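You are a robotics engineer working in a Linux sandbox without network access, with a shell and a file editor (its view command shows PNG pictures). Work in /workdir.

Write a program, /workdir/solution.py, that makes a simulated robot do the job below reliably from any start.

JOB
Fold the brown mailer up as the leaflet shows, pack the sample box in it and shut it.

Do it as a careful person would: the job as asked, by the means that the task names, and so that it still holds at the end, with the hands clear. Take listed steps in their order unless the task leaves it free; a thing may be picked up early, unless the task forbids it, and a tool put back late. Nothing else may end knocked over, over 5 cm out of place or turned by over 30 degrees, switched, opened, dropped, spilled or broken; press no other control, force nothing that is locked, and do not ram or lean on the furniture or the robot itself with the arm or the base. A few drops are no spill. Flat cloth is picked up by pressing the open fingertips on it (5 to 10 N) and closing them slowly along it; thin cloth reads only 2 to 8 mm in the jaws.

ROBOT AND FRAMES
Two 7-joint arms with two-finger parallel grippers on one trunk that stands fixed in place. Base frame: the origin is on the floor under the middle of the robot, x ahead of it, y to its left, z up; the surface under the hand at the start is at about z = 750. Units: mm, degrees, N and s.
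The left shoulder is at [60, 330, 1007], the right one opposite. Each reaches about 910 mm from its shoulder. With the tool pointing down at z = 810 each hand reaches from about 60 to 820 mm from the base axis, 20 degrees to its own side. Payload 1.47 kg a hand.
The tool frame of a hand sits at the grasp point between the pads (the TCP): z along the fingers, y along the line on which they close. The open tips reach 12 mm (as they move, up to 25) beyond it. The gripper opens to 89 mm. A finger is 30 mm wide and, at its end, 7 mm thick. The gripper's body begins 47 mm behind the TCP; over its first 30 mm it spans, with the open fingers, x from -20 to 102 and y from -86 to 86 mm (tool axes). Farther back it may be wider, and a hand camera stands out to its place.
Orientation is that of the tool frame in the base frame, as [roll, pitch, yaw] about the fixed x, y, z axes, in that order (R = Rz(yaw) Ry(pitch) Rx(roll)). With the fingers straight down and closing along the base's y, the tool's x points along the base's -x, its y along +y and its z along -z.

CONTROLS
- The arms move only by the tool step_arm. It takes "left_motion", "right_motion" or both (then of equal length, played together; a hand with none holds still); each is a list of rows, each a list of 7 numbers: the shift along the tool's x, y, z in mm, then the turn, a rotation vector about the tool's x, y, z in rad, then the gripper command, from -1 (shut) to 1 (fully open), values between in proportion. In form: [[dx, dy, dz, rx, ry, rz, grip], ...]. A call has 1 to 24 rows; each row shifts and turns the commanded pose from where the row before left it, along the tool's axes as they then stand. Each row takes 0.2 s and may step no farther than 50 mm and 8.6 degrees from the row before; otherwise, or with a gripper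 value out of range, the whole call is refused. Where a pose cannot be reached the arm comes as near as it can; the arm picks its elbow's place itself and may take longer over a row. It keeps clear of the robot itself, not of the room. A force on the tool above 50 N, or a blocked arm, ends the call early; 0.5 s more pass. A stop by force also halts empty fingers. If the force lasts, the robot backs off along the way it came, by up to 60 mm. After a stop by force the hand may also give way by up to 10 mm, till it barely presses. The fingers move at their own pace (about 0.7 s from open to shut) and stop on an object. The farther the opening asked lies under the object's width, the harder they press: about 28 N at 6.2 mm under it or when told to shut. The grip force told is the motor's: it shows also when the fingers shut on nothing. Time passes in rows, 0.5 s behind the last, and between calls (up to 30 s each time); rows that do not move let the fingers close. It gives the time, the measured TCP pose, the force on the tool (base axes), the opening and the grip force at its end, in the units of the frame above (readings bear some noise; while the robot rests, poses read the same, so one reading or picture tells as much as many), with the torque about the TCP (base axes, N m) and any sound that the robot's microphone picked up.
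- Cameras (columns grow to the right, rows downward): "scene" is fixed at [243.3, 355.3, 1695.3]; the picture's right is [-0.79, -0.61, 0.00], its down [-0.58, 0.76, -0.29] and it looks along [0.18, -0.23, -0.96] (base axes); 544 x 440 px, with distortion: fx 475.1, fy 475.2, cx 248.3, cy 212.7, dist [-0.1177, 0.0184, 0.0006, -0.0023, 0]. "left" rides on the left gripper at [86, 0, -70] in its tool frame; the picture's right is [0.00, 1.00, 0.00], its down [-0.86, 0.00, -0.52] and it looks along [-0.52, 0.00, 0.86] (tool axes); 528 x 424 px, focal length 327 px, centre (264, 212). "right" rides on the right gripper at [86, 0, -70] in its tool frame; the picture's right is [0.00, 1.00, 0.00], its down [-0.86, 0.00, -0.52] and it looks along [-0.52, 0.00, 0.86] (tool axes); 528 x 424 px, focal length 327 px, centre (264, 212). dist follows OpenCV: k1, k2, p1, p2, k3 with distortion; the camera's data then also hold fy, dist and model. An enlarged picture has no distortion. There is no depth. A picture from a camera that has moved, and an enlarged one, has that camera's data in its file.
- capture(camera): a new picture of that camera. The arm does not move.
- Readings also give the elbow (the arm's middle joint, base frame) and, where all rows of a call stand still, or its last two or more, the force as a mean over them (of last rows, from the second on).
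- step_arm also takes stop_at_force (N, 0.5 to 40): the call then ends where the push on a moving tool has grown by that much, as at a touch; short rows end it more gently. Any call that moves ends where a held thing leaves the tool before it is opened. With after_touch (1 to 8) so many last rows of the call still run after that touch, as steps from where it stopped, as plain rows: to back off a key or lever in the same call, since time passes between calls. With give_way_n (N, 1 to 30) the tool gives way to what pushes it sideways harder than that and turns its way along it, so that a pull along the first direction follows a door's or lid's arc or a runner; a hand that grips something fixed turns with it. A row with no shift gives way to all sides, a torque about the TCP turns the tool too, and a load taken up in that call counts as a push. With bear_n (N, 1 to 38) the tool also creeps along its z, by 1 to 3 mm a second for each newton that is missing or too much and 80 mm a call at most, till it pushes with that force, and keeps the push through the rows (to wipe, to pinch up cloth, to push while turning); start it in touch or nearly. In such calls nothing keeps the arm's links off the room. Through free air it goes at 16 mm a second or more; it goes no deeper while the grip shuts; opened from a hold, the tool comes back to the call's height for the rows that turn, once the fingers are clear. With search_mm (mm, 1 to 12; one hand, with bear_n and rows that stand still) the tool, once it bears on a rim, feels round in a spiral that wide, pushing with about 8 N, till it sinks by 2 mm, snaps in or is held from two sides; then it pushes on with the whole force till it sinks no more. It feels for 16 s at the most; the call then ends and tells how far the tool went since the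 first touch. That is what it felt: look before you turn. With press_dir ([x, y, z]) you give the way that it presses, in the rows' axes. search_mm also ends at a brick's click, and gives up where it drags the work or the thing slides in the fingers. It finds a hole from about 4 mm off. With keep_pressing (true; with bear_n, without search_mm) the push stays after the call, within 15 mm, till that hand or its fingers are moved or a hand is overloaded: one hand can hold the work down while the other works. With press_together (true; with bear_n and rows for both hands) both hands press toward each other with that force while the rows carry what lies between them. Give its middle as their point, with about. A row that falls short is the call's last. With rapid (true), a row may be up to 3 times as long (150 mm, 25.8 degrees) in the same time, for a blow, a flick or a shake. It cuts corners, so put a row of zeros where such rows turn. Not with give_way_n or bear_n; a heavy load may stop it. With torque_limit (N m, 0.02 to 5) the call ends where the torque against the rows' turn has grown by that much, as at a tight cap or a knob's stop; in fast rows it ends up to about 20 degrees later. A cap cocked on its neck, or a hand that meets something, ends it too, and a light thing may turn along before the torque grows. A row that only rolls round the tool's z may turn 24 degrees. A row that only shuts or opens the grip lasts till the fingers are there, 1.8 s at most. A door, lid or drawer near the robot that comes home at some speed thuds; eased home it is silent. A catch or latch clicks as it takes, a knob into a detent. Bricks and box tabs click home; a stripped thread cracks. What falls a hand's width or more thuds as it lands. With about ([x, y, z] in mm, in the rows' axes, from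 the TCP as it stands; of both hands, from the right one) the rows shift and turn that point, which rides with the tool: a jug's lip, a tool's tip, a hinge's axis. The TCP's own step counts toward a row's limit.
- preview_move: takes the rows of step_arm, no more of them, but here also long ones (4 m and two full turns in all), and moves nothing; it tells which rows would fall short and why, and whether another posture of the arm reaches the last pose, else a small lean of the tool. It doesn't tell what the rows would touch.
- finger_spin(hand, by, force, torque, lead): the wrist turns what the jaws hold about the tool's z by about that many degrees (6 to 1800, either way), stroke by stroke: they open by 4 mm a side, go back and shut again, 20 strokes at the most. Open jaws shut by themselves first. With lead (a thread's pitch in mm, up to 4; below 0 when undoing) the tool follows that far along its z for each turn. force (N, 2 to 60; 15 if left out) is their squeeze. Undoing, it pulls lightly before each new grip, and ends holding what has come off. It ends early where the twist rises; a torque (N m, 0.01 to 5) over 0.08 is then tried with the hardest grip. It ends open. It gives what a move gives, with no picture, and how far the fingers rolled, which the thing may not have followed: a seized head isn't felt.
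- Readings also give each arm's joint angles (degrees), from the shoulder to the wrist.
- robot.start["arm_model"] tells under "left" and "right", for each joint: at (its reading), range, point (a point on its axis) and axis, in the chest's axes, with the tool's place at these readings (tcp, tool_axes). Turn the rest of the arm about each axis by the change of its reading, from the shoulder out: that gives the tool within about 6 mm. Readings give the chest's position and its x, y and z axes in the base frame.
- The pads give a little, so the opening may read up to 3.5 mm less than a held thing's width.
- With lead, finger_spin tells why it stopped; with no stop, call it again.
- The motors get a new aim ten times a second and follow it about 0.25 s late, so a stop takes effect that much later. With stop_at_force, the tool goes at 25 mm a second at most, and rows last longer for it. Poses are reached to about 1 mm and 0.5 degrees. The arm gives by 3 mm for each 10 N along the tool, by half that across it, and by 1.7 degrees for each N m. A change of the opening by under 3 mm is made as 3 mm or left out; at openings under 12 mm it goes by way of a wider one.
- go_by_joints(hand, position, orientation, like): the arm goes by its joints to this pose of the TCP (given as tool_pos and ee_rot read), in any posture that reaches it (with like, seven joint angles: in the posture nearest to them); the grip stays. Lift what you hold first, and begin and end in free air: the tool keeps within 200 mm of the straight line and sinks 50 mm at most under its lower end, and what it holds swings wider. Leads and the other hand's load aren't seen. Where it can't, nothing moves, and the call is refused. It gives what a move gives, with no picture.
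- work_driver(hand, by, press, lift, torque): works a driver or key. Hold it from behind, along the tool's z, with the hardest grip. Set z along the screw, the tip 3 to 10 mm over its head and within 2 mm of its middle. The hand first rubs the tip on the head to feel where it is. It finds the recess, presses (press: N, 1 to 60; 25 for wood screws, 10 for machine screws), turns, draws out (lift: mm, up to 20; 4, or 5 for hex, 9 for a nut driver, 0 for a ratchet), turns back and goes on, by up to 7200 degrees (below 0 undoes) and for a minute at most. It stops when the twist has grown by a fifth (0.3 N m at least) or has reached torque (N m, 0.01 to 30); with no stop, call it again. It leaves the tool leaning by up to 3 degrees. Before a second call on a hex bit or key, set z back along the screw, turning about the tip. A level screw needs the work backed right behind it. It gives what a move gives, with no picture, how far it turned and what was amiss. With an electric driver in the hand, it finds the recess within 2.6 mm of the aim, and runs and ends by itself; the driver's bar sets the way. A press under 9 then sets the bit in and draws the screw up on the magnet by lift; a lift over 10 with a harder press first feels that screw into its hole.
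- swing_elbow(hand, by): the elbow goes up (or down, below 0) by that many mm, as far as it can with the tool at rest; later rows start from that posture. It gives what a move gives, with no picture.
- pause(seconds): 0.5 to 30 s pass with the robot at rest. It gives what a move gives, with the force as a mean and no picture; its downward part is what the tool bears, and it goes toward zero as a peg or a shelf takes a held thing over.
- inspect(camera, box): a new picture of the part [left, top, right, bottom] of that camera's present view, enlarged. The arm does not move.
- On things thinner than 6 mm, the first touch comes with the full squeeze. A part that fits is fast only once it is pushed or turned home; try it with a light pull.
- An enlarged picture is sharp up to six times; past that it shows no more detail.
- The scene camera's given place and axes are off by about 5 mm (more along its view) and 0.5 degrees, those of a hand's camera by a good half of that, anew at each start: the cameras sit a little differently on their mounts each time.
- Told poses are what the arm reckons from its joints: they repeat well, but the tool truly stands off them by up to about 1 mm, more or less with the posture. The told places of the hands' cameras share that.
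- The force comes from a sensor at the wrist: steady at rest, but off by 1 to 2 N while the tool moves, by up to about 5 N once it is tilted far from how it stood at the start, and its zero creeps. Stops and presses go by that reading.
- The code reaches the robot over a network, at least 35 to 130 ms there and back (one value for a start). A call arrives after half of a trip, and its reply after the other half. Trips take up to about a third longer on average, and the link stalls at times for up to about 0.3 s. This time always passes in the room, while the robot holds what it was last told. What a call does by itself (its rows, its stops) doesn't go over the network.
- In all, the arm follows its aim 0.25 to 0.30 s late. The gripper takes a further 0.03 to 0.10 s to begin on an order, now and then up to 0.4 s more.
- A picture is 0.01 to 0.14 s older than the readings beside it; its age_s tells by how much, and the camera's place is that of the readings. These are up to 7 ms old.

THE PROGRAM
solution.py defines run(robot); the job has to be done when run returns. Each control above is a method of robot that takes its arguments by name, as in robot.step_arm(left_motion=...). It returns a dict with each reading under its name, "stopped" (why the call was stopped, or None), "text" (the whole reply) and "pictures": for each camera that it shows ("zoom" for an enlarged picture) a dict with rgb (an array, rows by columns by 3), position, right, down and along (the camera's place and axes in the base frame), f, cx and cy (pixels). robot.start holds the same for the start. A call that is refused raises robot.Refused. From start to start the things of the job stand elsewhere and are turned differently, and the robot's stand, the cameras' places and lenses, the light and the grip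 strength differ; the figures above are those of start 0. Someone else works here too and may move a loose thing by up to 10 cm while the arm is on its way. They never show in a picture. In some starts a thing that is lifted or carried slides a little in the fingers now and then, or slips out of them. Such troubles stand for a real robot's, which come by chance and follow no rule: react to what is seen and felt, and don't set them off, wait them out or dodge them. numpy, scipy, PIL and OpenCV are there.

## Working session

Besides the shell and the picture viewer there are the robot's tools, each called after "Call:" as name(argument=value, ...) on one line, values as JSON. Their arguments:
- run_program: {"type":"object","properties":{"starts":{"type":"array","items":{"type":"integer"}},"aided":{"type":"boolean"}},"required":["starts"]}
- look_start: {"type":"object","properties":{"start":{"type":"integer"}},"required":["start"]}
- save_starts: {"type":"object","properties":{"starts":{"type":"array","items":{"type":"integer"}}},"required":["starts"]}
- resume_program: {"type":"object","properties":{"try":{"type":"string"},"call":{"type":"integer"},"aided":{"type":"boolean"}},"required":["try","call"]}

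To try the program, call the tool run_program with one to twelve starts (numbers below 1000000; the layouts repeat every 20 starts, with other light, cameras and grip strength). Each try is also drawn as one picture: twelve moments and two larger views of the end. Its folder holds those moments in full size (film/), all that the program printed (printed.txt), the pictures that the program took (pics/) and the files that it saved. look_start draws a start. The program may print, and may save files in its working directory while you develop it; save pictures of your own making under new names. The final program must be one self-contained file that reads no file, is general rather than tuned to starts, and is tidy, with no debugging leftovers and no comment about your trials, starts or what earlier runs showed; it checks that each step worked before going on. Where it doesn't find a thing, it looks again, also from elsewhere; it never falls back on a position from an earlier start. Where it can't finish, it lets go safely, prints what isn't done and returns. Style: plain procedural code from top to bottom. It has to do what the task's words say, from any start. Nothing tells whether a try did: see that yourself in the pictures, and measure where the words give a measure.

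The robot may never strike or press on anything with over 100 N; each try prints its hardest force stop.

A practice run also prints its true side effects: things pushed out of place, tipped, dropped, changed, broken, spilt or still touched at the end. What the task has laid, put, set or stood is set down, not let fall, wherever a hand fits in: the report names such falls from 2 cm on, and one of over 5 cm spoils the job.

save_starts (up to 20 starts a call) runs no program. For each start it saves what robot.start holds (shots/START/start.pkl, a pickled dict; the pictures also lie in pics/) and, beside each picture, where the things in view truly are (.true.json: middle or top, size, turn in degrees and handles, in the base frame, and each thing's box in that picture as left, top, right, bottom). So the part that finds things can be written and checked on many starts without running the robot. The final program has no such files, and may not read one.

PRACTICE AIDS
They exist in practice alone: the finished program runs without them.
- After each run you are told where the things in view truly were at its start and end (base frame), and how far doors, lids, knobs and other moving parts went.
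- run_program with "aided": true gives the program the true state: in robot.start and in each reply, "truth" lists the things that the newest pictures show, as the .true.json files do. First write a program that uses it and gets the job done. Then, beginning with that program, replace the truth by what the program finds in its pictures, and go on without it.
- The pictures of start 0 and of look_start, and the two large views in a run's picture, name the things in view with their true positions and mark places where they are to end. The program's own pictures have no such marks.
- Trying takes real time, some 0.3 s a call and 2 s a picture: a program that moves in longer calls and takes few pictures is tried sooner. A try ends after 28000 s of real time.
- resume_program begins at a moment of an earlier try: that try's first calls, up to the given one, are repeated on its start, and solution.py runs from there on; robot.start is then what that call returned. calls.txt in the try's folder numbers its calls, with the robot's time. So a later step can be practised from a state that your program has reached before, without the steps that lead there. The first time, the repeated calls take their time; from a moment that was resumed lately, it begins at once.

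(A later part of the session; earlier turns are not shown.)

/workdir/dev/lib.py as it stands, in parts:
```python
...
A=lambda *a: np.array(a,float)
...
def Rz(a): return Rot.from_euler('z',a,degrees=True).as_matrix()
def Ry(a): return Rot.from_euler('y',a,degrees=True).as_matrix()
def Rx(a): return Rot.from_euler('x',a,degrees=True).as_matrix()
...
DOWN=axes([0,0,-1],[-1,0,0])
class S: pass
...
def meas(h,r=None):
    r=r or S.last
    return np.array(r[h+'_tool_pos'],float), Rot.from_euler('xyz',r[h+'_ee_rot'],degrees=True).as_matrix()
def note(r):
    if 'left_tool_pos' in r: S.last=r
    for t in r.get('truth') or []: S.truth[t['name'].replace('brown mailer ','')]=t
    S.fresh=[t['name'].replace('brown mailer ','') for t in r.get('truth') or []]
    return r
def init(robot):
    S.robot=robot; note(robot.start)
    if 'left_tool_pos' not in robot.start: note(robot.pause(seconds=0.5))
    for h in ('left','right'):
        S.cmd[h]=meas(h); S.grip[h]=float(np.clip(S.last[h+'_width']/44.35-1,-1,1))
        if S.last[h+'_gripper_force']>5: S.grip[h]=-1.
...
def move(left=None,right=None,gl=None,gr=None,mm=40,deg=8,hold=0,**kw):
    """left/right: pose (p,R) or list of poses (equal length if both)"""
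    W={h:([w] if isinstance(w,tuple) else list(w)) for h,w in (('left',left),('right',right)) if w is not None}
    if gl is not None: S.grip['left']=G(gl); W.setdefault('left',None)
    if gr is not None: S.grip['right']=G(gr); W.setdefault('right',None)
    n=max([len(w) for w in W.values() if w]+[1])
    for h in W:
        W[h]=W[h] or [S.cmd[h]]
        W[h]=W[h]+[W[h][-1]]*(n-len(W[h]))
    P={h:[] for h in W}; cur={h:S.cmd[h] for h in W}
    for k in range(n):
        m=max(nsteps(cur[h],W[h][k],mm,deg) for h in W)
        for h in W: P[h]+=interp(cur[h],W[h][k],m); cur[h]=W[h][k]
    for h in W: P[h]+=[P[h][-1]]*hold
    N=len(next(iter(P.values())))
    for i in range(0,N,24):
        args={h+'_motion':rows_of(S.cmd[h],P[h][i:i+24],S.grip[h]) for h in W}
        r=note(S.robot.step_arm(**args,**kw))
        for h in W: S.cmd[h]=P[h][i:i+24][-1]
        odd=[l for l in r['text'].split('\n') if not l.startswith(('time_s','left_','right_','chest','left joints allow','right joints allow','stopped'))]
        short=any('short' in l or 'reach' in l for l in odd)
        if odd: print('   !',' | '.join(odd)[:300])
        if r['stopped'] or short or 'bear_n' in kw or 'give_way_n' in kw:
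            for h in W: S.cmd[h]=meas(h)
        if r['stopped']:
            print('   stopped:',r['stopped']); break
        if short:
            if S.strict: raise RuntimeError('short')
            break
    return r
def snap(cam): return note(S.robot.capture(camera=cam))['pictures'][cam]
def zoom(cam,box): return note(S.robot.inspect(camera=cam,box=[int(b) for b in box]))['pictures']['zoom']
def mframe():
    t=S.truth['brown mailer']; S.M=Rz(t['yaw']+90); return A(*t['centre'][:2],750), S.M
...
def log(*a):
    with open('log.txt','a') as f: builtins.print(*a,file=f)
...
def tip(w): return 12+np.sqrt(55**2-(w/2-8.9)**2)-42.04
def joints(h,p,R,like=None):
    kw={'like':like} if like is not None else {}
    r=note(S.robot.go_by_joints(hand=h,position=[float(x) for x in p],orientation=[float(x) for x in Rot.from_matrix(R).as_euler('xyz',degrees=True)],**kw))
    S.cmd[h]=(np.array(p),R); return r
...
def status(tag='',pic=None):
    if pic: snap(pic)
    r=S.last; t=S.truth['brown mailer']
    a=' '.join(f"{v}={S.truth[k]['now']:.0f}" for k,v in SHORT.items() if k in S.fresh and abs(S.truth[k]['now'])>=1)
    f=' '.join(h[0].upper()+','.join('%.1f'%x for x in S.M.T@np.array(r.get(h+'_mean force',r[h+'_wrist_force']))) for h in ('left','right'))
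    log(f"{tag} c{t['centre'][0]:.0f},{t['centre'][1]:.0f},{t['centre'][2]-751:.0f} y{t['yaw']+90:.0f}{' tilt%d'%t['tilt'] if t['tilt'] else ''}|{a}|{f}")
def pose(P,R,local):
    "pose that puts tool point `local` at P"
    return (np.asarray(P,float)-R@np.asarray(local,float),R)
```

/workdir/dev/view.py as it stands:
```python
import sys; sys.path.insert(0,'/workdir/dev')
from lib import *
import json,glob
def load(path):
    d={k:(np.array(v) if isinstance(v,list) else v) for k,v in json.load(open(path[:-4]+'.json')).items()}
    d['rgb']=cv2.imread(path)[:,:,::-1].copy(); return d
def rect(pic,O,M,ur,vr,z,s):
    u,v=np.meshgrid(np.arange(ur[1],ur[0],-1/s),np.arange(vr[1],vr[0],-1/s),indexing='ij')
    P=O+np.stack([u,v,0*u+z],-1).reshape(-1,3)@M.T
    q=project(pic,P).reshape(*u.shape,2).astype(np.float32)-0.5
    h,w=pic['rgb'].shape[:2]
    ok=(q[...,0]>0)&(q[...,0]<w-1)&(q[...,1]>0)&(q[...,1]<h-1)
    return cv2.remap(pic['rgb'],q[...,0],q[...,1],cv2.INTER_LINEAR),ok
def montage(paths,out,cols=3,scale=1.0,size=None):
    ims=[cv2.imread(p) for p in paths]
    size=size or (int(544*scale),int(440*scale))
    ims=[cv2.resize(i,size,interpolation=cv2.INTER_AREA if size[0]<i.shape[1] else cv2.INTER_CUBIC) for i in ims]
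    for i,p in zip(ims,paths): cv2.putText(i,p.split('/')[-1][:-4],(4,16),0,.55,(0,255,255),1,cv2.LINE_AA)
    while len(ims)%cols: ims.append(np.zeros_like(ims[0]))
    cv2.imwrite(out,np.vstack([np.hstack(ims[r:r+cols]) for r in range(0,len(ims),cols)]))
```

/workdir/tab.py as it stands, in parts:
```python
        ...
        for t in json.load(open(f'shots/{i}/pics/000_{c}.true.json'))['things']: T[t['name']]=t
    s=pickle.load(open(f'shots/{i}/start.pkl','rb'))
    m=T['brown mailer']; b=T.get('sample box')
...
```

Call:
run_program(starts=[9], aided=true)

```text
start 9: the program ran to its end; ended at 90 s after 53 calls; force stops 0; side effects: pk mailer is still touched; picture: runs/012_start9/film.png
truly, at the start (base frame, mm): brown mailer middle [459.0, 78.0, 751.0], turned -111.0 degrees; sample box middle [510.0, -204.0, 763.0], turned 107.0 degrees; brown mailer inside top [463.0, 77.0, 753.0], turned -111.0 degrees; brown mailer right inner wall middle [394.0, -94.0, 751.0], turned to 0.0 degrees (shut 90.0, open 0.0); brown mailer right wall top middle [404.0, -67.0, 751.0], turned to 0.0 degrees (shut 90.0, open 0.0); brown mailer right back ear middle [493.0, -63.0, 751.0], turned to 0.0 degrees (shut 90.0, open 0.0); brown mailer right outer wall middle [415.0, -39.0, 751.0], turned to -0.0 degrees (shut 90.0, open 0.0); brown mailer right lid wing middle [576.0, -80.0, 751.0], turned to 0.0 degrees (shut 90.0, open 0.0); brown mailer right front ear middle [340.0, -5.0, 751.0], turned to -0.0 degrees (shut 90.0, open 0.0); brown mailer front wall middle [381.0, 107.0, 751.0], turned to 0.0 degrees (shut 90.0, open 0.0); brown mailer left front ear middle [425.0, 219.0, 751.0], turned to -0.0 degrees (shut 90.0, open 0.0);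 brown mailer back wall middle [537.0, 49.0, 751.0], turned to -0.0 degrees (shut 90.0, open 0.0); brown mailer left outer wall middle [503.0, 195.0, 751.0], turned to -0.0 degrees (shut 90.0, open 0.0); brown mailer left wall top middle [513.0, 223.0, 751.0], turned to 0.0 degrees (shut 90.0, open 0.0); brown mailer lid middle [613.0, 20.0, 751.0], turned to -0.0 degrees (shut 90.0, open 0.0); brown mailer left inner wall middle [524.0, 250.0, 751.0], turned to 0.0 degrees (shut 90.0, open 0.0)
truly, at the end (base frame, mm): brown mailer middle [460.0, 78.0, 751.0], turned -111.0 degrees; sample box middle [510.0, -204.0, 763.0], turned 107.0 degrees; brown mailer inside top [464.0, 77.0, 753.0], turned -111.0 degrees; brown mailer front wall middle [383.0, 108.0, 751.0], turned to 0.0 degrees (shut 90.0, open 0.0); brown mailer right outer wall middle [415.0, -39.0, 752.0], turned to 0.1 degrees (shut 90.0, open 0.0); brown mailer back wall middle [538.0, 49.0, 751.0], turned to 0.0 degrees (shut 90.0, open 0.0); brown mailer left front ear middle [426.0, 219.0, 752.0], turned to 0.0 degrees (shut 90.0, open 0.0); brown mailer right back ear middle [494.0, -63.0, 752.0], turned to 0.0 degrees (shut 90.0, open 0.0); brown mailer right wall top middle [405.0, -66.0, 752.0], turned to -0.0 degrees (shut 90.0, open 0.0); brown mailer right front ear middle [341.0, -4.0, 752.0], turned to 0.0 degrees (shut 90.0, open 0.0); brown mailer right inner wall middle [394.0, -94.0, 752.0], turned to -0.0 degrees (shut 90.0, open 0.0); brown mailer left outer wall middle [505.0, 195.0, 752.0], turned to 0.0 degrees (shut 90.0, open 0.0); brown mailer lid middle [614.0, 19.0, 752.0], turned to -0.0 degrees (shut 90.0, open 0.0); brown mailer left wall top middle [515.0, 223.0, 752.0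], turned to -0.0 degrees (shut 90.0, open 0.0); brown mailer right lid wing middle [577.0, -80.0, 752.0], turned to 0.0 degrees (shut 90.0, open 0.0); brown mailer left back ear middle [579.0, 161.0, 752.0], turned to 0.0 degrees (shut 90.0, open 0.0)
truly, parts that move: brown mailer right inner wall turns from 90 (shut) to 0 (open) degrees: 0 at the start, 0 to 0 on the way, -0 at the end; brown mailer right wall top turns from 90 (shut) to 0 (open) degrees: 0 at the start, 0 to 0 on the way, -0 at the end; brown mailer right back ear turns from 90 (shut) to 0 (open) degrees: 0 at the start, 0 to 0 on the way, 0 at the end; brown mailer right outer wall turns from 90 (shut) to 0 (open) degrees: -0 at the start, -0 to 0.1 on the way, 0.1 at the end; brown mailer right lid wing turns from 90 (shut) to 0 (open) degrees: 0 at the start, 0 to 0 on the way, 0 at the end; brown mailer right front ear turns from 90 (shut) to 0 (open) degrees: -0 at the start, -0 to -0 on the way, 0 at the end; brown mailer front wall turns from 90 (shut) to 0 (open) degrees: 0 at the start, 0 to 10.2 on the way, 0 at the end; brown mailer left front ear turns from 90 (shut) to 0 (open) degrees: -0 at the start, -0 to -0 on the way, 0 at the end
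```

```bash
/workdir/dev/l
```

```text
runs/012_start9
[  3.8 -45.    2.9]
bear c459,78,0 y-21||L0.1,-0.1,-0.0 R-4.5,-5.1,21.6
pad [ 44.8   0.  -10.1]
[-116.    34.7    2.3]
  -112.0 [-111.9   35.5    2.9] [-0.4 -0.2  1.1]
  -110.5 [-110.6   35.3    2.6] [-0.8  0.1  1.3]
  -109.0 [-108.8   35.7    3.2] [ 0.  -0.3  0.3]
  -107.5 [-107.9   35.5    2.7] [-0.6 -0.1  1.4]
  -106.0 [-106.    35.5    2.9] [-0.5 -0.5  0.9]
  -104.5 [-104.9   35.2    3.1] [ 0.1 -0.1  0.1]
  -103.0 [-104.    35.     2.8] [-1.7  0.2  0.9]
  -101.5 [-102.4   35.4    3.6] [-3.1 -0.6  3.3]
  -100.0 [-102.4   35.4    3.3] [-4.9 -1.   3.8]
  up [-99.9  34.9   6. ] [ 0.2 -0.1  0.3] 0.0
rel c459,78,0 y-21||L-0.3,-0.2,0.3 R-3.7,-5.1,29.1
side [ 13.7   0.  -25. ]
[-115.5   35.2    0. ]
  -112.0 [-112.7   35.1   -0.2] [-2.   0.2  3.5]
  -110.5 [-111.4   35.2    0. ] [-2.1 -0.7  3.4]
  -109.0 [-109.8   35.3   -0.2] [-2.3  0.   3.8]
  -107.5 [-109.9   35.3   -0.2] [-3.1  0.4  4.6]
  -106.0 [-109.9   35.4   -0.2] [-5.7  0.6  6.4]
  -104.5 [-109.8   35.3   -0.2] [-8.4  0.8  8. ]
  -103.0 [-109.7   35.3   -0.2] [-11.4   1.4   9.7]
  up [-109.4   35.3   -0.2] [-9.   0.9  4.1] 0.0
  up [-109.3   35.4    1.6] [-6.6  0.6 -0.4] 1.7
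  up [-109.    35.4    3.8] [-7.1 -1.1 -1.3] 4.3
  up [-108.8   35.7    6.5] [-8.   0.9 -1.6] 7.0
  up [-108.    35.6    9.2] [-7.3  0.4 -2.4] 10.2
  up [-100.8   34.9   16.4] [ 0.2 -0.2 -0.1] 0.0
rel c460,78,0 y-21||L-0.1,-0.3,0.2 R-3.0,-4.4,30.4
outer [ -8.3  -0.  -23.8]
[-116.    34.6    3.6]
  -112.0 [-111.7   35.6    3.3] [-0.3 -0.1  2.4]
  -110.5 [-111.5   35.5    3.3] [-1.7  0.5  3.8]
  -109.0 [-110.3   35.4    3.4] [-2.2  0.6  4.3]
  -107.5 [-109.2   35.7    3.4] [-2.4 -0.6  4.4]
  -106.0 [-107.3   35.4    3.5] [-2.1  0.1  4.4]
  -104.5 [-105.9   35.7    3.1] [-2.1 -0.5  4.1]
  -103.0 [-104.9   35.8    3.4] [-2.  -0.7  3.9]
  -101.5 [-103.1   35.7    3.4] [-2.6 -0.1  4.8]
  -100.0 [-101.6   35.6    3.3] [-1.8  0.5  3.9]
  up [-100.6   35.8    5. ] [ 0.2 -0.2  0.1] 0.0
rel c460,78,0 y-21||L-0.4,-0.0,0.4 R-2.1,-3.9,30.0
```

```bash
cd /workdir
cat > solution.py <<'E'
import sys; sys.path.insert(0,'/workdir/dev')
from lib import *
def run(robot):
    init(robot); O,M=mframe()
    W=lambda *p: O+M@A(*p)
    L=lambda h: M.T@(meas(h)[0]+meas(h)[1]@(T if h=='right' else TL)-O)
    Rr=M@Rx(40)@Rz(90)@DOWN   # camera to -v
    T=A(15,0,tip(88.7))
    joints('left',W(-20,200,250),M@Rz(-130)@DOWN)
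    joints('right',W(0,-200,250),M@Rz(130)@DOWN)
    r=move(right=pose(W(4,-25,7),Rr,T),gr=89)
    r=move(right=pose(W(4,-25,0),Rr,T),stop_at_force=3,mm=.5); log(L('right'))
    r=move(right=S.cmd['right'],hold=3,bear_n=32,keep_pressing=True,press_dir=list(Rr.T@A(0,0,-1))); status('bear')
    Rl,w,TL=M@Ry(2)@Rz(-180)@DOWN,0,A(15,0,tip(0))
    V=45
    move(left=pose(W(-115,V,80),Rl,TL),gl=w)
    move(left=pose(W(-115,V,4),Rl,TL))
    r=move(left=pose(W(-115,V,-5),Rl,TL),stop_at_force=3,mm=.5); log(L('left'))
    def st(tag):
        f=M.T@S.last['left_mean force']; p=L('left'); a=S.truth['front wall']['now']
        log(tag,p,f,'a',a,'tau %.0f'%(-f[0]*(p[2]-1.4)+f[2]*(p[0]+56.5)))
    def at(a,r):
        c,s=np.cos(np.radians(a)),np.sin(np.radians(a))
        return pose(W(-56.5-r*c-1.4*s,V,1.4+r*s-1.4*c),Rl,TL)
    move(left=at(0,44),mm=2,hold=2); st('push')
    for a in (8,16,24,32,40,50):
        move(left=at(a,44),mm=2,hold=2); st(a)
    status('x','scene')
    if S.truth['front wall']['now']<5: return
    for a in (40,30,20,10): move(left=at(a,46),mm=3,hold=2); st(a)
    for top in (60,90,120,150):
        for a in range(30,top+1,30):
            move(left=[at(b,42) for b in range(a-20,a+1,10)],hold=3,mm=10);  st(f'top{a}')
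        if top==90:
            note(robot.pause(seconds=10)); st('held')
        for a in range(top-10,9,-10):
            move(left=[at(a,42)],hold=3,mm=10);  st(f' b{a}')
            if S.truth['front wall']['now']>a+10: break
        move(left=[at(b,44) for b in range(a,9,-10)] or [at(10,44)],hold=3,mm=10);  st(f' free')
    for i in range(2): note(robot.pause(seconds=20)); status('wait')
E
```

```text
(no output)
```

Call:
run_program(starts=[9], aided=true)

```text
start 9: the program ran to its end; ended at 37 s after 16 calls; force stops 0; side effects: pk mailer is still touched; picture: runs/013_start9/film.png
truly, at the start (base frame, mm): brown mailer middle [459.0, 78.0, 751.0], turned -111.0 degrees; sample box middle [510.0, -204.0, 763.0], turned 107.0 degrees; brown mailer inside top [463.0, 77.0, 753.0], turned -111.0 degrees; brown mailer right inner wall middle [394.0, -94.0, 751.0], turned to 0.0 degrees (shut 90.0, open 0.0); brown mailer right wall top middle [404.0, -67.0, 751.0], turned to 0.0 degrees (shut 90.0, open 0.0); brown mailer right back ear middle [493.0, -63.0, 751.0], turned to 0.0 degrees (shut 90.0, open 0.0); brown mailer right outer wall middle [415.0, -39.0, 751.0], turned to -0.0 degrees (shut 90.0, open 0.0); brown mailer right lid wing middle [576.0, -80.0, 751.0], turned to 0.0 degrees (shut 90.0, open 0.0); brown mailer right front ear middle [340.0, -5.0, 751.0], turned to -0.0 degrees (shut 90.0, open 0.0); brown mailer front wall middle [381.0, 107.0, 751.0], turned to 0.0 degrees (shut 90.0, open 0.0); brown mailer left front ear middle [425.0, 219.0, 751.0], turned to -0.0 degrees (shut 90.0, open 0.0); brown mailer back wall middle [537.0, 49.0, 751.0], turned to -0.0 degrees (shut 90.0, open 0.0); brown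 mailer left outer wall middle [503.0, 195.0, 751.0], turned to -0.0 degrees (shut 90.0, open 0.0); brown mailer left wall top middle [513.0, 223.0, 751.0], turned to 0.0 degrees (shut 90.0, open 0.0); brown mailer lid middle [613.0, 20.0, 751.0], turned to -0.0 degrees (shut 90.0, open 0.0); brown mailer left inner wall middle [524.0, 250.0, 751.0], turned to 0.0 degrees (shut 90.0, open 0.0)
truly, at the end (base frame, mm): brown mailer middle [461.0, 78.0, 751.0], turned -111.0 degrees; sample box middle [510.0, -204.0, 763.0], turned 107.0 degrees; brown mailer inside top [465.0, 76.0, 753.0], turned -111.0 degrees; brown mailer front wall middle [384.0, 108.0, 751.0], turned to 0.0 degrees (shut 90.0, open 0.0); brown mailer back wall middle [539.0, 47.0, 752.0], turned to 0.1 degrees (shut 90.0, open 0.0); brown mailer left front ear middle [429.0, 219.0, 752.0], turned to 0.2 degrees (shut 90.0, open 0.0); brown mailer right outer wall middle [416.0, -39.0, 752.0], turned to 0.2 degrees (shut 90.0, open 0.0); brown mailer right back ear middle [494.0, -64.0, 752.0], turned to 0.1 degrees (shut 90.0, open 0.0); brown mailer right front ear middle [342.0, -4.0, 752.0], turned to 0.6 degrees (shut 90.0, open 0.0); brown mailer right wall top middle [405.0, -67.0, 752.0], turned to -0.0 degrees (shut 90.0, open 0.0); brown mailer left outer wall middle [507.0, 194.0, 752.0], turned to 0.2 degrees (shut 90.0, open 0.0); brown mailer left back ear middle [581.0, 159.0, 752.0], turned to 0.1 degrees (shut 90.0, open 0.0); brown mailer lid middle [614.0, 18.0, 752.0], turned to -0.0 degrees (shut 90.0, open 0.0); brown mailer left wall top middle [518.0, 222.0, 752.0], turned to -0.0 degrees (shut 90.0, open 0.0); brown mailer right inner wall middle [394.0, -94.0, 752.0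], turned to -0.0 degrees (shut 90.0, open 0.0); brown mailer right lid wing middle [577.0, -82.0, 752.0], turned to 0.0 degrees (shut 90.0, open 0.0)
truly, parts that move: brown mailer right inner wall turns from 90 (shut) to 0 (open) degrees: 0 at the start, 0 to 0 on the way, -0 at the end; brown mailer right wall top turns from 90 (shut) to 0 (open) degrees: 0 at the start, 0 to 0 on the way, -0 at the end; brown mailer right back ear turns from 90 (shut) to 0 (open) degrees: 0 at the start, 0 to 0.1 on the way, 0.1 at the end; brown mailer right outer wall turns from 90 (shut) to 0 (open) degrees: -0 at the start, -0 to 0.2 on the way, 0.2 at the end; brown mailer right lid wing turns from 90 (shut) to 0 (open) degrees: 0 at the start, 0 to 0 on the way, 0 at the end; brown mailer right front ear turns from 90 (shut) to 0 (open) degrees: -0 at the start, -0 to 0.6 on the way, 0.6 at the end; brown mailer front wall turns from 90 (shut) to 0 (open) degrees: 0 at the start, 0 to 8.4 on the way, 0 at the end; brown mailer left front ear turns from 90 (shut) to 0 (open) degrees: -0 at the start, -0 to 0.2 on the way, 0.2 at the end
```

```bash
/workdir/dev/l
```

```text
runs/013_start9
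[  3.8 -25.3   2.9]
bear c459,78,0 y-21||L0.2,-0.2,-0.1 R-5.0,-5.9,22.3
[-115.7   45.4   -0. ]
push [-109.6   44.9   -0. ] [-18.1  -1.3  10.7] a 0.0 tau -593
8 [-107.5   45.5    1.7] [-10.5   1.2  -0.2] a 1.7 tau 13
16 [-106.4   45.6    8.3] [-10.1   1.1  -1.8] a 8.4 tau 158
24 [-96.7  44.9  18.2] [-2.1 -0.3 -0.4] a 0.0 tau 52
32 [-94.5  44.7  23.6] [ 0.3  0.  -0.2] a 0.0 tau 1
40 [-90.9  45.3  28.6] [ 0.2 -0.1 -0.1] a 0.0 tau -1
50 [-85.7  44.7  34.3] [0.2 0.1 0.1] a 0.0 tau -8
x c461,78,0 y-21||L0.2,0.1,0.1 R-2.8,-5.2,32.0
```

```bash
cd /workdir; python3 - <<'E'
s=open('solution.py').read()
s=s.replace("Rx(40)","Rx(45)").replace("W(4,-25,","W(4,15,").replace("V=45","V=22").replace("bear_n=32","bear_n=36")
s=s.replace("""    for a in (8,16,24,32,40,50):
        move(left=at(a,44),mm=2,hold=2); st(a)""","""    for a in (10,16,22,28,34,40,50):
        move(left=at(a,40),mm=2,hold=2); st(a)""").replace("move(left=at(0,44),mm=2,hold=2)","move(left=at(3,42),mm=2,hold=2)" if 0 else "move(left=at(0,44),mm=2,hold=2)")
open('solution.py','w').write(s)
E
```

```text
(no output)
```

Call:
run_program(starts=[9], aided=true)

```text
start 9: the program ran to its end; ended at 39 s after 17 calls; force stops 1, the hardest at 50 N; side effects: pk mailer is still touched; picture: runs/014_start9/film.png
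truly, at the start (base frame, mm): brown mailer middle [459.0, 78.0, 751.0], turned -111.0 degrees; sample box middle [510.0, -204.0, 763.0], turned 107.0 degrees; brown mailer inside top [463.0, 77.0, 753.0], turned -111.0 degrees; brown mailer right inner wall middle [394.0, -94.0, 751.0], turned to 0.0 degrees (shut 90.0, open 0.0); brown mailer right wall top middle [404.0, -67.0, 751.0], turned to 0.0 degrees (shut 90.0, open 0.0); brown mailer right back ear middle [493.0, -63.0, 751.0], turned to 0.0 degrees (shut 90.0, open 0.0); brown mailer right outer wall middle [415.0, -39.0, 751.0], turned to -0.0 degrees (shut 90.0, open 0.0); brown mailer right lid wing middle [576.0, -80.0, 751.0], turned to 0.0 degrees (shut 90.0, open 0.0); brown mailer right front ear middle [340.0, -5.0, 751.0], turned to -0.0 degrees (shut 90.0, open 0.0); brown mailer front wall middle [381.0, 107.0, 751.0], turned to 0.0 degrees (shut 90.0, open 0.0); brown mailer left front ear middle [425.0, 219.0, 751.0], turned to -0.0 degrees (shut 90.0, open 0.0); brown mailer back wall middle [537.0, 49.0, 751.0], turned to -0.0 degrees (shut 90.0, open 0.0); brown mailer left outer wall middle [503.0, 195.0, 751.0], turned to -0.0 degrees (shut 90.0, open 0.0); brown mailer left wall top middle [513.0, 223.0, 751.0], turned to 0.0 degrees (shut 90.0, open 0.0); brown mailer lid middle [613.0, 20.0, 751.0], turned to -0.0 degrees (shut 90.0, open 0.0); brown mailer left inner wall middle [524.0, 250.0, 751.0], turned to 0.0 degrees (shut 90.0, open 0.0)
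truly, at the end (base frame, mm): brown mailer middle [464.0, 77.0, 751.0], turned -111.0 degrees; sample box middle [510.0, -204.0, 763.0], turned 107.0 degrees; brown mailer inside top [468.0, 75.0, 753.0], turned -111.0 degrees; brown mailer front wall middle [387.0, 107.0, 752.0], turned to 0.3 degrees (shut 90.0, open 0.0); brown mailer back wall middle [542.0, 46.0, 752.0], turned to 0.0 degrees (shut 90.0, open 0.0); brown mailer left outer wall middle [510.0, 193.0, 752.0], turned to 0.7 degrees (shut 90.0, open 0.0); brown mailer left front ear middle [432.0, 218.0, 752.0], turned to 0.0 degrees (shut 90.0, open 0.0); brown mailer left back ear middle [584.0, 158.0, 752.0], turned to 0.0 degrees (shut 90.0, open 0.0); brown mailer left wall top middle [521.0, 221.0, 752.0], turned to -0.0 degrees (shut 90.0, open 0.0); brown mailer right outer wall middle [419.0, -40.0, 752.0], turned to 0.3 degrees (shut 90.0, open 0.0); brown mailer right front ear middle [345.0, -5.0, 752.0], turned to 0.0 degrees (shut 90.0, open 0.0); brown mailer right back ear middle [497.0, -65.0, 752.0], turned to 0.0 degrees (shut 90.0, open 0.0); brown mailer lid middle [617.0, 17.0, 752.0], turned to -0.0 degrees (shut 90.0, open 0.0); brown mailer left inner wall middle [531.0, 248.0, 753.0], turned to -0.0 degrees (shut 90.0, open 0.0); brown mailer right wall top middle [408.0, -68.0, 752.0], turned to -0.0 degrees (shut 90.0, open 0.0); brown mailer left lid wing middle [657.0, 115.0, 752.0], turned to -0.0 degrees (shut 90.0, open 0.0)
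truly, parts that move: brown mailer right inner wall turns from 90 (shut) to 0 (open) degrees: 0 at the start, 0 to 0 on the way, 0 at the end; brown mailer right wall top turns from 90 (shut) to 0 (open) degrees: 0 at the start, 0 to 0 on the way, -0 at the end; brown mailer right back ear turns from 90 (shut) to 0 (open) degrees: 0 at the start, 0 to 0 on the way, 0 at the end; brown mailer right outer wall turns from 90 (shut) to 0 (open) degrees: -0 at the start, -0 to 0.3 on the way, 0.3 at the end; brown mailer right lid wing turns from 90 (shut) to 0 (open) degrees: 0 at the start, 0 to 0 on the way, 0 at the end; brown mailer right front ear turns from 90 (shut) to 0 (open) degrees: -0 at the start, -0 to -0 on the way, 0 at the end; brown mailer front wall turns from 90 (shut) to 0 (open) degrees: 0 at the start, 0 to 0.3 on the way, 0.3 at the end; brown mailer left front ear turns from 90 (shut) to 0 (open) degrees: -0 at the start, -0 to -0 on the way, 0 at the end
```

```bash
/workdir/dev/l
```

```text
runs/014_start9
[ 3.8 14.5  4.7]
bear c459,78,0 y-21||L-0.0,-0.1,-0.1 R-5.1,-5.3,22.1
[-114.8   22.4    0.2]
push [-109.5   22.7   -0. ] [-17.8   0.4  12.7] a 0.0 tau -700
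   ! stops so far: 1, the hardest at 50 N
   stopped: stopped in row 7 (right hand): the force on the tool passed its limit at 50 N (the readings are from after the stop); the commanded pose is now the measured one
10 [-107.1   23.6   -0.1] [-16.8   2.2   1.2] a 0.3 tau -88
   ! stops so far: 1, the hardest at 50 N
16 [-97.2  21.2  10.9] [ 0.2  0.  -0.2] a 0.3 tau 6
   ! stops so far: 1, the hardest at 50 N
22 [-95.9  21.1  14.4] [ 0.1 -0.3 -0. ] a 0.3 tau -0
   ! stops so far: 1, the hardest at 50 N
28 [-94.2  21.2  18.4] [ 0.2 -0.2 -0.2] a 0.3 tau 6
   ! stops so far: 1, the hardest at 50 N
34 [-92.3  21.3  21.6] [ 0.3 -0.1 -0.2] a 0.3 tau 3
   ! stops so far: 1, the hardest at 50 N
40 [-89.3  21.4  25.6] [ 0.2 -0.2  0.2] a 0.3 tau -11
   ! stops so far: 1, the hardest at 50 N
50 [-85.4  20.9  30.3] [-0.1  0.  -0.2] a 0.3 tau 9
x c464,77,0 y-21||L-0.1,0.0,-0.2 R0.2,-0.5,3.5
```

```bash
cd /workdir
python3 - <<'E'
s=open('solution.py').read()
s=s.replace("Rx(45)","Rx(38)").replace("W(4,15,","W(4,5,").replace("bear_n=36","bear_n=30")
a=s.index("    for a in (10,16"); b=s.index("    status('x'")
s=s[:a]+"""    pd=list(Rl.T@M@A(1,0,0))
    for k in range(7):
        move(left=(S.cmd['left'][0]+A(0,0,4),Rl),mm=1.5,hold=2,bear_n=17,press_dir=pd); st('up')
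        if S.truth['front wall']['now']>30: break
"""+s[b:]
s=s.replace("for a in (40,30,20,10)","for a in (30,20,10)")
open('solution.py','w').write(s)
s=open('dev/lib.py').read()
s=s.replace("'stopped'))]","'stopped','stops so far'))]")
open('dev/lib.py','w').write(s)
E
```

```text
(no output)
```

Call:
run_program(starts=[9], aided=true)

```text
start 9: the program ran to its end; ended at 38 s after 17 calls; force stops 0; side effects: pk mailer is still touched; picture: runs/015_start9/film.png
truly, at the start (base frame, mm): brown mailer middle [459.0, 78.0, 751.0], turned -111.0 degrees; sample box middle [510.0, -204.0, 763.0], turned 107.0 degrees; brown mailer inside top [463.0, 77.0, 753.0], turned -111.0 degrees; brown mailer right inner wall middle [394.0, -94.0, 751.0], turned to 0.0 degrees (shut 90.0, open 0.0); brown mailer right wall top middle [404.0, -67.0, 751.0], turned to 0.0 degrees (shut 90.0, open 0.0); brown mailer right back ear middle [493.0, -63.0, 751.0], turned to 0.0 degrees (shut 90.0, open 0.0); brown mailer right outer wall middle [415.0, -39.0, 751.0], turned to -0.0 degrees (shut 90.0, open 0.0); brown mailer right lid wing middle [576.0, -80.0, 751.0], turned to 0.0 degrees (shut 90.0, open 0.0); brown mailer right front ear middle [340.0, -5.0, 751.0], turned to -0.0 degrees (shut 90.0, open 0.0); brown mailer front wall middle [381.0, 107.0, 751.0], turned to 0.0 degrees (shut 90.0, open 0.0); brown mailer left front ear middle [425.0, 219.0, 751.0], turned to -0.0 degrees (shut 90.0, open 0.0); brown mailer back wall middle [537.0, 49.0, 751.0], turned to -0.0 degrees (shut 90.0, open 0.0); brown mailer left outer wall middle [503.0, 195.0, 751.0], turned to -0.0 degrees (shut 90.0, open 0.0); brown mailer left wall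 top middle [513.0, 223.0, 751.0], turned to 0.0 degrees (shut 90.0, open 0.0); brown mailer lid middle [613.0, 20.0, 751.0], turned to -0.0 degrees (shut 90.0, open 0.0); brown mailer left inner wall middle [524.0, 250.0, 751.0], turned to 0.0 degrees (shut 90.0, open 0.0)
truly, at the end (base frame, mm): brown mailer middle [464.0, 76.0, 751.0], turned -111.0 degrees; sample box middle [510.0, -204.0, 763.0], turned 107.0 degrees; brown mailer inside top [468.0, 75.0, 753.0], turned -111.0 degrees; brown mailer front wall middle [387.0, 106.0, 753.0], turned to 4.2 degrees (shut 90.0, open 0.0); brown mailer back wall middle [541.0, 46.0, 752.0], turned to 0.2 degrees (shut 90.0, open 0.0); brown mailer left front ear middle [431.0, 217.0, 753.0], turned to 0.0 degrees (shut 90.0, open 0.0); brown mailer left outer wall middle [509.0, 193.0, 752.0], turned to 0.8 degrees (shut 90.0, open 0.0); brown mailer left back ear middle [583.0, 158.0, 752.0], turned to 0.3 degrees (shut 90.0, open 0.0); brown mailer right outer wall middle [419.0, -40.0, 752.0], turned to 0.2 degrees (shut 90.0, open 0.0); brown mailer left wall top middle [520.0, 221.0, 752.0], turned to 0.0 degrees (shut 90.0, open 0.0); brown mailer right front ear middle [344.0, -6.0, 753.0], turned to 0.0 degrees (shut 90.0, open 0.0); brown mailer right back ear middle [497.0, -65.0, 752.0], turned to 0.2 degrees (shut 90.0, open 0.0); brown mailer lid middle [617.0, 17.0, 752.0], turned to -0.2 degrees (shut 90.0, open 0.0); brown mailer right wall top middle [408.0, -68.0, 752.0], turned to -0.0 degrees (shut 90.0, open 0.0); brown mailer left inner wall middle [531.0, 248.0, 753.0], turned to -0.0 degrees (shut 90.0, open 0.0); brown mailer left lid wing middle [657.0, 115.0, 752.0], turned to 0.0 degrees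 (shut 90.0, open 0.0)
truly, parts that move: brown mailer right inner wall turns from 90 (shut) to 0 (open) degrees: 0 at the start, 0 to 0 on the way, 0 at the end; brown mailer right wall top turns from 90 (shut) to 0 (open) degrees: 0 at the start, 0 to 0 on the way, -0 at the end; brown mailer right back ear turns from 90 (shut) to 0 (open) degrees: 0 at the start, 0 to 0.2 on the way, 0.2 at the end; brown mailer right outer wall turns from 90 (shut) to 0 (open) degrees: -0 at the start, -0 to 0.2 on the way, 0.2 at the end; brown mailer right lid wing turns from 90 (shut) to 0 (open) degrees: 0 at the start, 0 to 0 on the way, 0 at the end; brown mailer right front ear turns from 90 (shut) to 0 (open) degrees: -0 at the start, -0 to -0 on the way, 0 at the end; brown mailer front wall turns from 90 (shut) to 0 (open) degrees: 0 at the start, 0 to 19.3 on the way, 4.2 at the end; brown mailer left front ear turns from 90 (shut) to 0 (open) degrees: -0 at the start, -0 to -0 on the way, 0 at the end
```

```bash
/workdir/dev/l
```

```text
runs/015_start9
[4.3 4.9 3. ]
bear c459,78,0 y-21||L-0.2,-0.1,-0.2 R-4.3,-5.4,20.6
[-115.5   22.5   -0.1]
push [-109.5   22.6    0.1] [-18.1   1.4  11. ] a 0.0 tau -608
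up [-109.5   22.7    0.2] [-14.7   0.    1.1] a 0.1 tau -79
up [-104.6   23.2    3.3] [-14.7   1.4  -0.6] a 2.8 tau 56
up [-104.3   23.2    6. ] [-16.6   1.5  -0. ] a 6.0 tau 77
up [-103.2   23.4   10.2] [-16.7   0.8  -0.3] a 10.4 tau 163
up [-102.2   23.2   14.1] [-16.2   1.2  -0.8] a 14.6 tau 241
up [-100.9   23.4   18.2] [-15.6   2.   -0. ] a 19.3 tau 264
up [-79.1  21.7  28.5] [ 0.2 -0.1 -0.3] a 4.2 tau 2
x c464,76,0 y-21|F=4|L0.2,-0.1,-0.3 R-0.6,-2.8,29.0
```

```bash
cd /workdir
python3 - <<'E'
s=open('solution.py').read()
a=s.index("    for k in range(7)"); b=s.index("    for top in")
s=s[:a]+"""    move(left=(S.cmd['left'][0]+A(0,0,24),Rl),mm=1.5,bear_n=17,press_dir=pd); st('up')
    p=L('left')
    move(left=pose(W(p[0]-12,V,p[2]-5),Rl,TL),mm=5);
    move(left=pose(W(-118,V,0.5),Rl,TL),mm=5,hold=2); st('rel')
    O,M=mframe()
    r=move(left=pose(W(-102,V,.5),Rl,TL),mm=2); st('push')
    def at2(a,r,dz):
        p,R=at(a,r); return (p-A(0,0,dz),R)
    move(left=[at2(a,45,0) for a in range(10,41,5)],mm=3,hold=2); st('40')
    status('x','scene')
    if S.truth['front wall']['now']<15: return
    move(right=(S.cmd['right'][0]+A(0,0,10),Rr)); move(right=pose(W(4,-60,7),Rr,T),gr=0); 
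    T=A(15,0,tip(0)); move(right=pose(W(15,-60,7),Rr,T))
    r=move(right=pose(W(15,-60,0),Rr,T),stop_at_force=3,mm=.5)
    r=move(right=S.cmd['right'],hold=3,bear_n=25,keep_pressing=True,press_dir=list(Rr.T@A(0,0,-1)))
"""+s[b:]
s=s.replace("st('push')\n    def at2","\n    def at2").replace("r=move(left=pose(W(-102,V,.5),Rl,TL),mm=2); \n","r=move(left=pose(W(-102,V,.5),Rl,TL),mm=2,hold=2); st('push')\n")
s=s.replace("for a in range(30,top+1,30):","for a in range(top-30,top+1,30):").replace("range(a-20,a+1,10)]","range(min(a-20,max(20,S.truth['front wall']['now'].__int__()-10)),a+1,10)]+[at(a,42)]").replace("""        move(left=[at(b,44) for b in range(a,9,-10)] or [at(10,44)],hold=3,mm=10);  st(f' free')\n""","")
open('solution.py','w').write(s)
E
```

```text
(no output)
```

Call:
run_program(starts=[9], aided=true)

```text
start 9: the program crashed; ended at 28 s after 10 calls; force stops 1, the hardest at 50 N; side effects: pk mailer is still touched; picture: runs/016_start9/film.png
truly, at the start (base frame, mm): brown mailer middle [459.0, 78.0, 751.0], turned -111.0 degrees; sample box middle [510.0, -204.0, 763.0], turned 107.0 degrees; brown mailer inside top [463.0, 77.0, 753.0], turned -111.0 degrees; brown mailer right inner wall middle [394.0, -94.0, 751.0], turned to 0.0 degrees (shut 90.0, open 0.0); brown mailer right wall top middle [404.0, -67.0, 751.0], turned to 0.0 degrees (shut 90.0, open 0.0); brown mailer right back ear middle [493.0, -63.0, 751.0], turned to 0.0 degrees (shut 90.0, open 0.0); brown mailer right outer wall middle [415.0, -39.0, 751.0], turned to -0.0 degrees (shut 90.0, open 0.0); brown mailer right lid wing middle [576.0, -80.0, 751.0], turned to 0.0 degrees (shut 90.0, open 0.0); brown mailer right front ear middle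 [340.0, -5.0, 751.0], turned to -0.0 degrees (shut 90.0, open 0.0); brown mailer front wall middle [381.0, 107.0, 751.0], turned to 0.0 degrees (shut 90.0, open 0.0); brown mailer left front ear middle [425.0, 219.0, 751.0], turned to -0.0 degrees (shut 90.0, open 0.0); brown mailer back wall middle [537.0, 49.0, 751.0], turned to -0.0 degrees (shut 90.0, open 0.0); brown mailer left outer wall middle [503.0, 195.0, 751.0], turned to -0.0 degrees (shut 90.0, open 0.0); brown mailer left wall top middle [513.0, 223.0, 751.0], turned to 0.0 degrees (shut 90.0, open 0.0); brown mailer lid middle [613.0, 20.0, 751.0], turned to -0.0 degrees (shut 90.0, open 0.0); brown mailer left inner wall middle [524.0, 250.0, 751.0], turned to 0.0 degrees (shut 90.0, open 0.0)
truly, at the end (base frame, mm): brown mailer middle [462.0, 77.0, 751.0], turned -111.0 degrees; sample box middle [510.0, -204.0, 763.0], turned 107.0 degrees; brown mailer inside top [465.0, 76.0, 753.0], turned -111.0 degrees; brown mailer front wall middle [384.0, 107.0, 752.0], turned to 1.3 degrees (shut 90.0, open 0.0); brown mailer back wall middle [539.0, 47.0, 752.0], turned to 0.1 degrees (shut 90.0, open 0.0); brown mailer left front ear middle [429.0, 218.0, 752.0], turned to 0.0 degrees (shut 90.0, open 0.0); brown mailer left outer wall middle [507.0, 194.0, 752.0], turned to 0.4 degrees (shut 90.0, open 0.0); brown mailer left back ear middle [581.0, 159.0, 752.0], turned to 0.2 degrees (shut 90.0, open 0.0); brown mailer right outer wall middle [417.0, -40.0, 752.0], turned to 0.4 degrees (shut 90.0, open 0.0); brown mailer left wall top middle [517.0, 221.0, 752.0], turned to -0.0 degrees (shut 90.0, open 0.0); brown mailer right front ear middle [342.0, -5.0, 752.0], turned to 0.0 degrees (shut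 90.0, open 0.0); brown mailer right back ear middle [495.0, -64.0, 752.0], turned to 0.1 degrees (shut 90.0, open 0.0); brown mailer lid middle [615.0, 18.0, 752.0], turned to -0.1 degrees (shut 90.0, open 0.0); brown mailer right wall top middle [406.0, -67.0, 752.0], turned to -0.0 degrees (shut 90.0, open 0.0); brown mailer left inner wall middle [528.0, 249.0, 752.0], turned to -0.0 degrees (shut 90.0, open 0.0); brown mailer left lid wing middle [655.0, 116.0, 752.0], turned to 0.0 degrees (shut 90.0, open 0.0)
truly, parts that move: brown mailer right inner wall turns from 90 (shut) to 0 (open) degrees: 0 at the start, 0 to 0 on the way, 0 at the end; brown mailer right wall top turns from 90 (shut) to 0 (open) degrees: 0 at the start, 0 to 0 on the way, -0 at the end; brown mailer right back ear turns from 90 (shut) to 0 (open) degrees: 0 at the start, 0 to 0.1 on the way, 0.1 at the end; brown mailer right outer wall turns from 90 (shut) to 0 (open) degrees: -0 at the start, -0 to 0.4 on the way, 0.4 at the end; brown mailer right lid wing turns from 90 (shut) to 0 (open) degrees: 0 at the start, 0 to 0 on the way, 0 at the end; brown mailer right front ear turns from 90 (shut) to 0 (open) degrees: -0 at the start, -0 to -0 on the way, 0 at the end; brown mailer front wall turns from 90 (shut) to 0 (open) degrees: 0 at the start, 0 to 1.3 on the way, 1.3 at the end; brown mailer left front ear turns from 90 (shut) to 0 (open) degrees: -0 at the start, -0 to -0 on the way, 0 at the end
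Traceback (most recent call last):
  File "solution.py", line 27, in run
    move(left=(S.cmd['left'][0]+A(0,0,24),Rl),mm=1.5,bear_n=17,press_dir=pd); st('up')
                                                                              ~~^^^^^^
  File "solution.py", line 20, in st
    f=M.T@S.last['left_mean force']; p=L('left'); a=S.truth['front wall']['now']
          ~~~~~~^^^^^^^^^^^^^^^^^^^
KeyError: 'left_mean force'
```

```bash
/workdir/dev/l
```

```text
runs/016_start9
                                                                              ~~^^^^^^
  File "solution.py", line 20, in st
    f=M.T@S.last['left_mean force']; p=L('left'); a=S.truth['front wall']['now']
          ~~~~~~^^^^^^^^^^^^^^^^^^^
KeyError: 'left_mean force'
[4.3 4.9 3. ]
bear c459,78,0 y-21||L-0.2,-0.1,-0.2 R-4.3,-5.4,20.6
[-115.5   22.5   -0.1]
push [-109.5   22.6    0.1] [-18.1   1.4  11. ] a 0.0 tau -608
   stopped: stopped in row 7 (right hand): the force on the tool passed its limit at 50 N (the readings are from after the stop); the commanded pose is now the measured one
```

```bash
cd /workdir
python3 - <<'E'
import sys; sys.path.insert(0,'/workdir/dev')
from view import *
ims=[]
for i in range(20):
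    s=pickle.load(open(f'shots/{i}/start.pkl','rb'))
    ur=(100,1000); vr=(-500,700); k=.33
    out=None
    for c in ('scene','left','right'):
        im,ok=rect(s['pictures'][c],A(0,0,750),np.eye(3),ur,vr,0,k)
        if out is None: out=im.copy()
        else:
            ok&=(im.astype(int).sum(-1)>170)
            out[ok]=im[ok]
    for x in range(200,1000,100):
        y=int((ur[1]-x)*k); cv2.line(out,(0,y),(12,y),(255,0,0),1); cv2.putText(out,str(x),(12,y+4),0,.35,(255,0,0),1)
    for y_ in range(-400,700,200):
        x=int((vr[1]-y_)*k); cv2.line(out,(x,out.shape[0]-12),(x,out.shape[0]),(255,255,0) if y_ else (255,0,0),1)
    cv2.putText(out,str(i),(350,20),0,.6,(255,255,0),2)
    ims.append(out)
cv2.imwrite('pics/a.png',np.vstack([np.hstack(ims[r*5:r*5+5]) for r in range(4)])[:,:,::-1])
E
```

```text
(no output)
```

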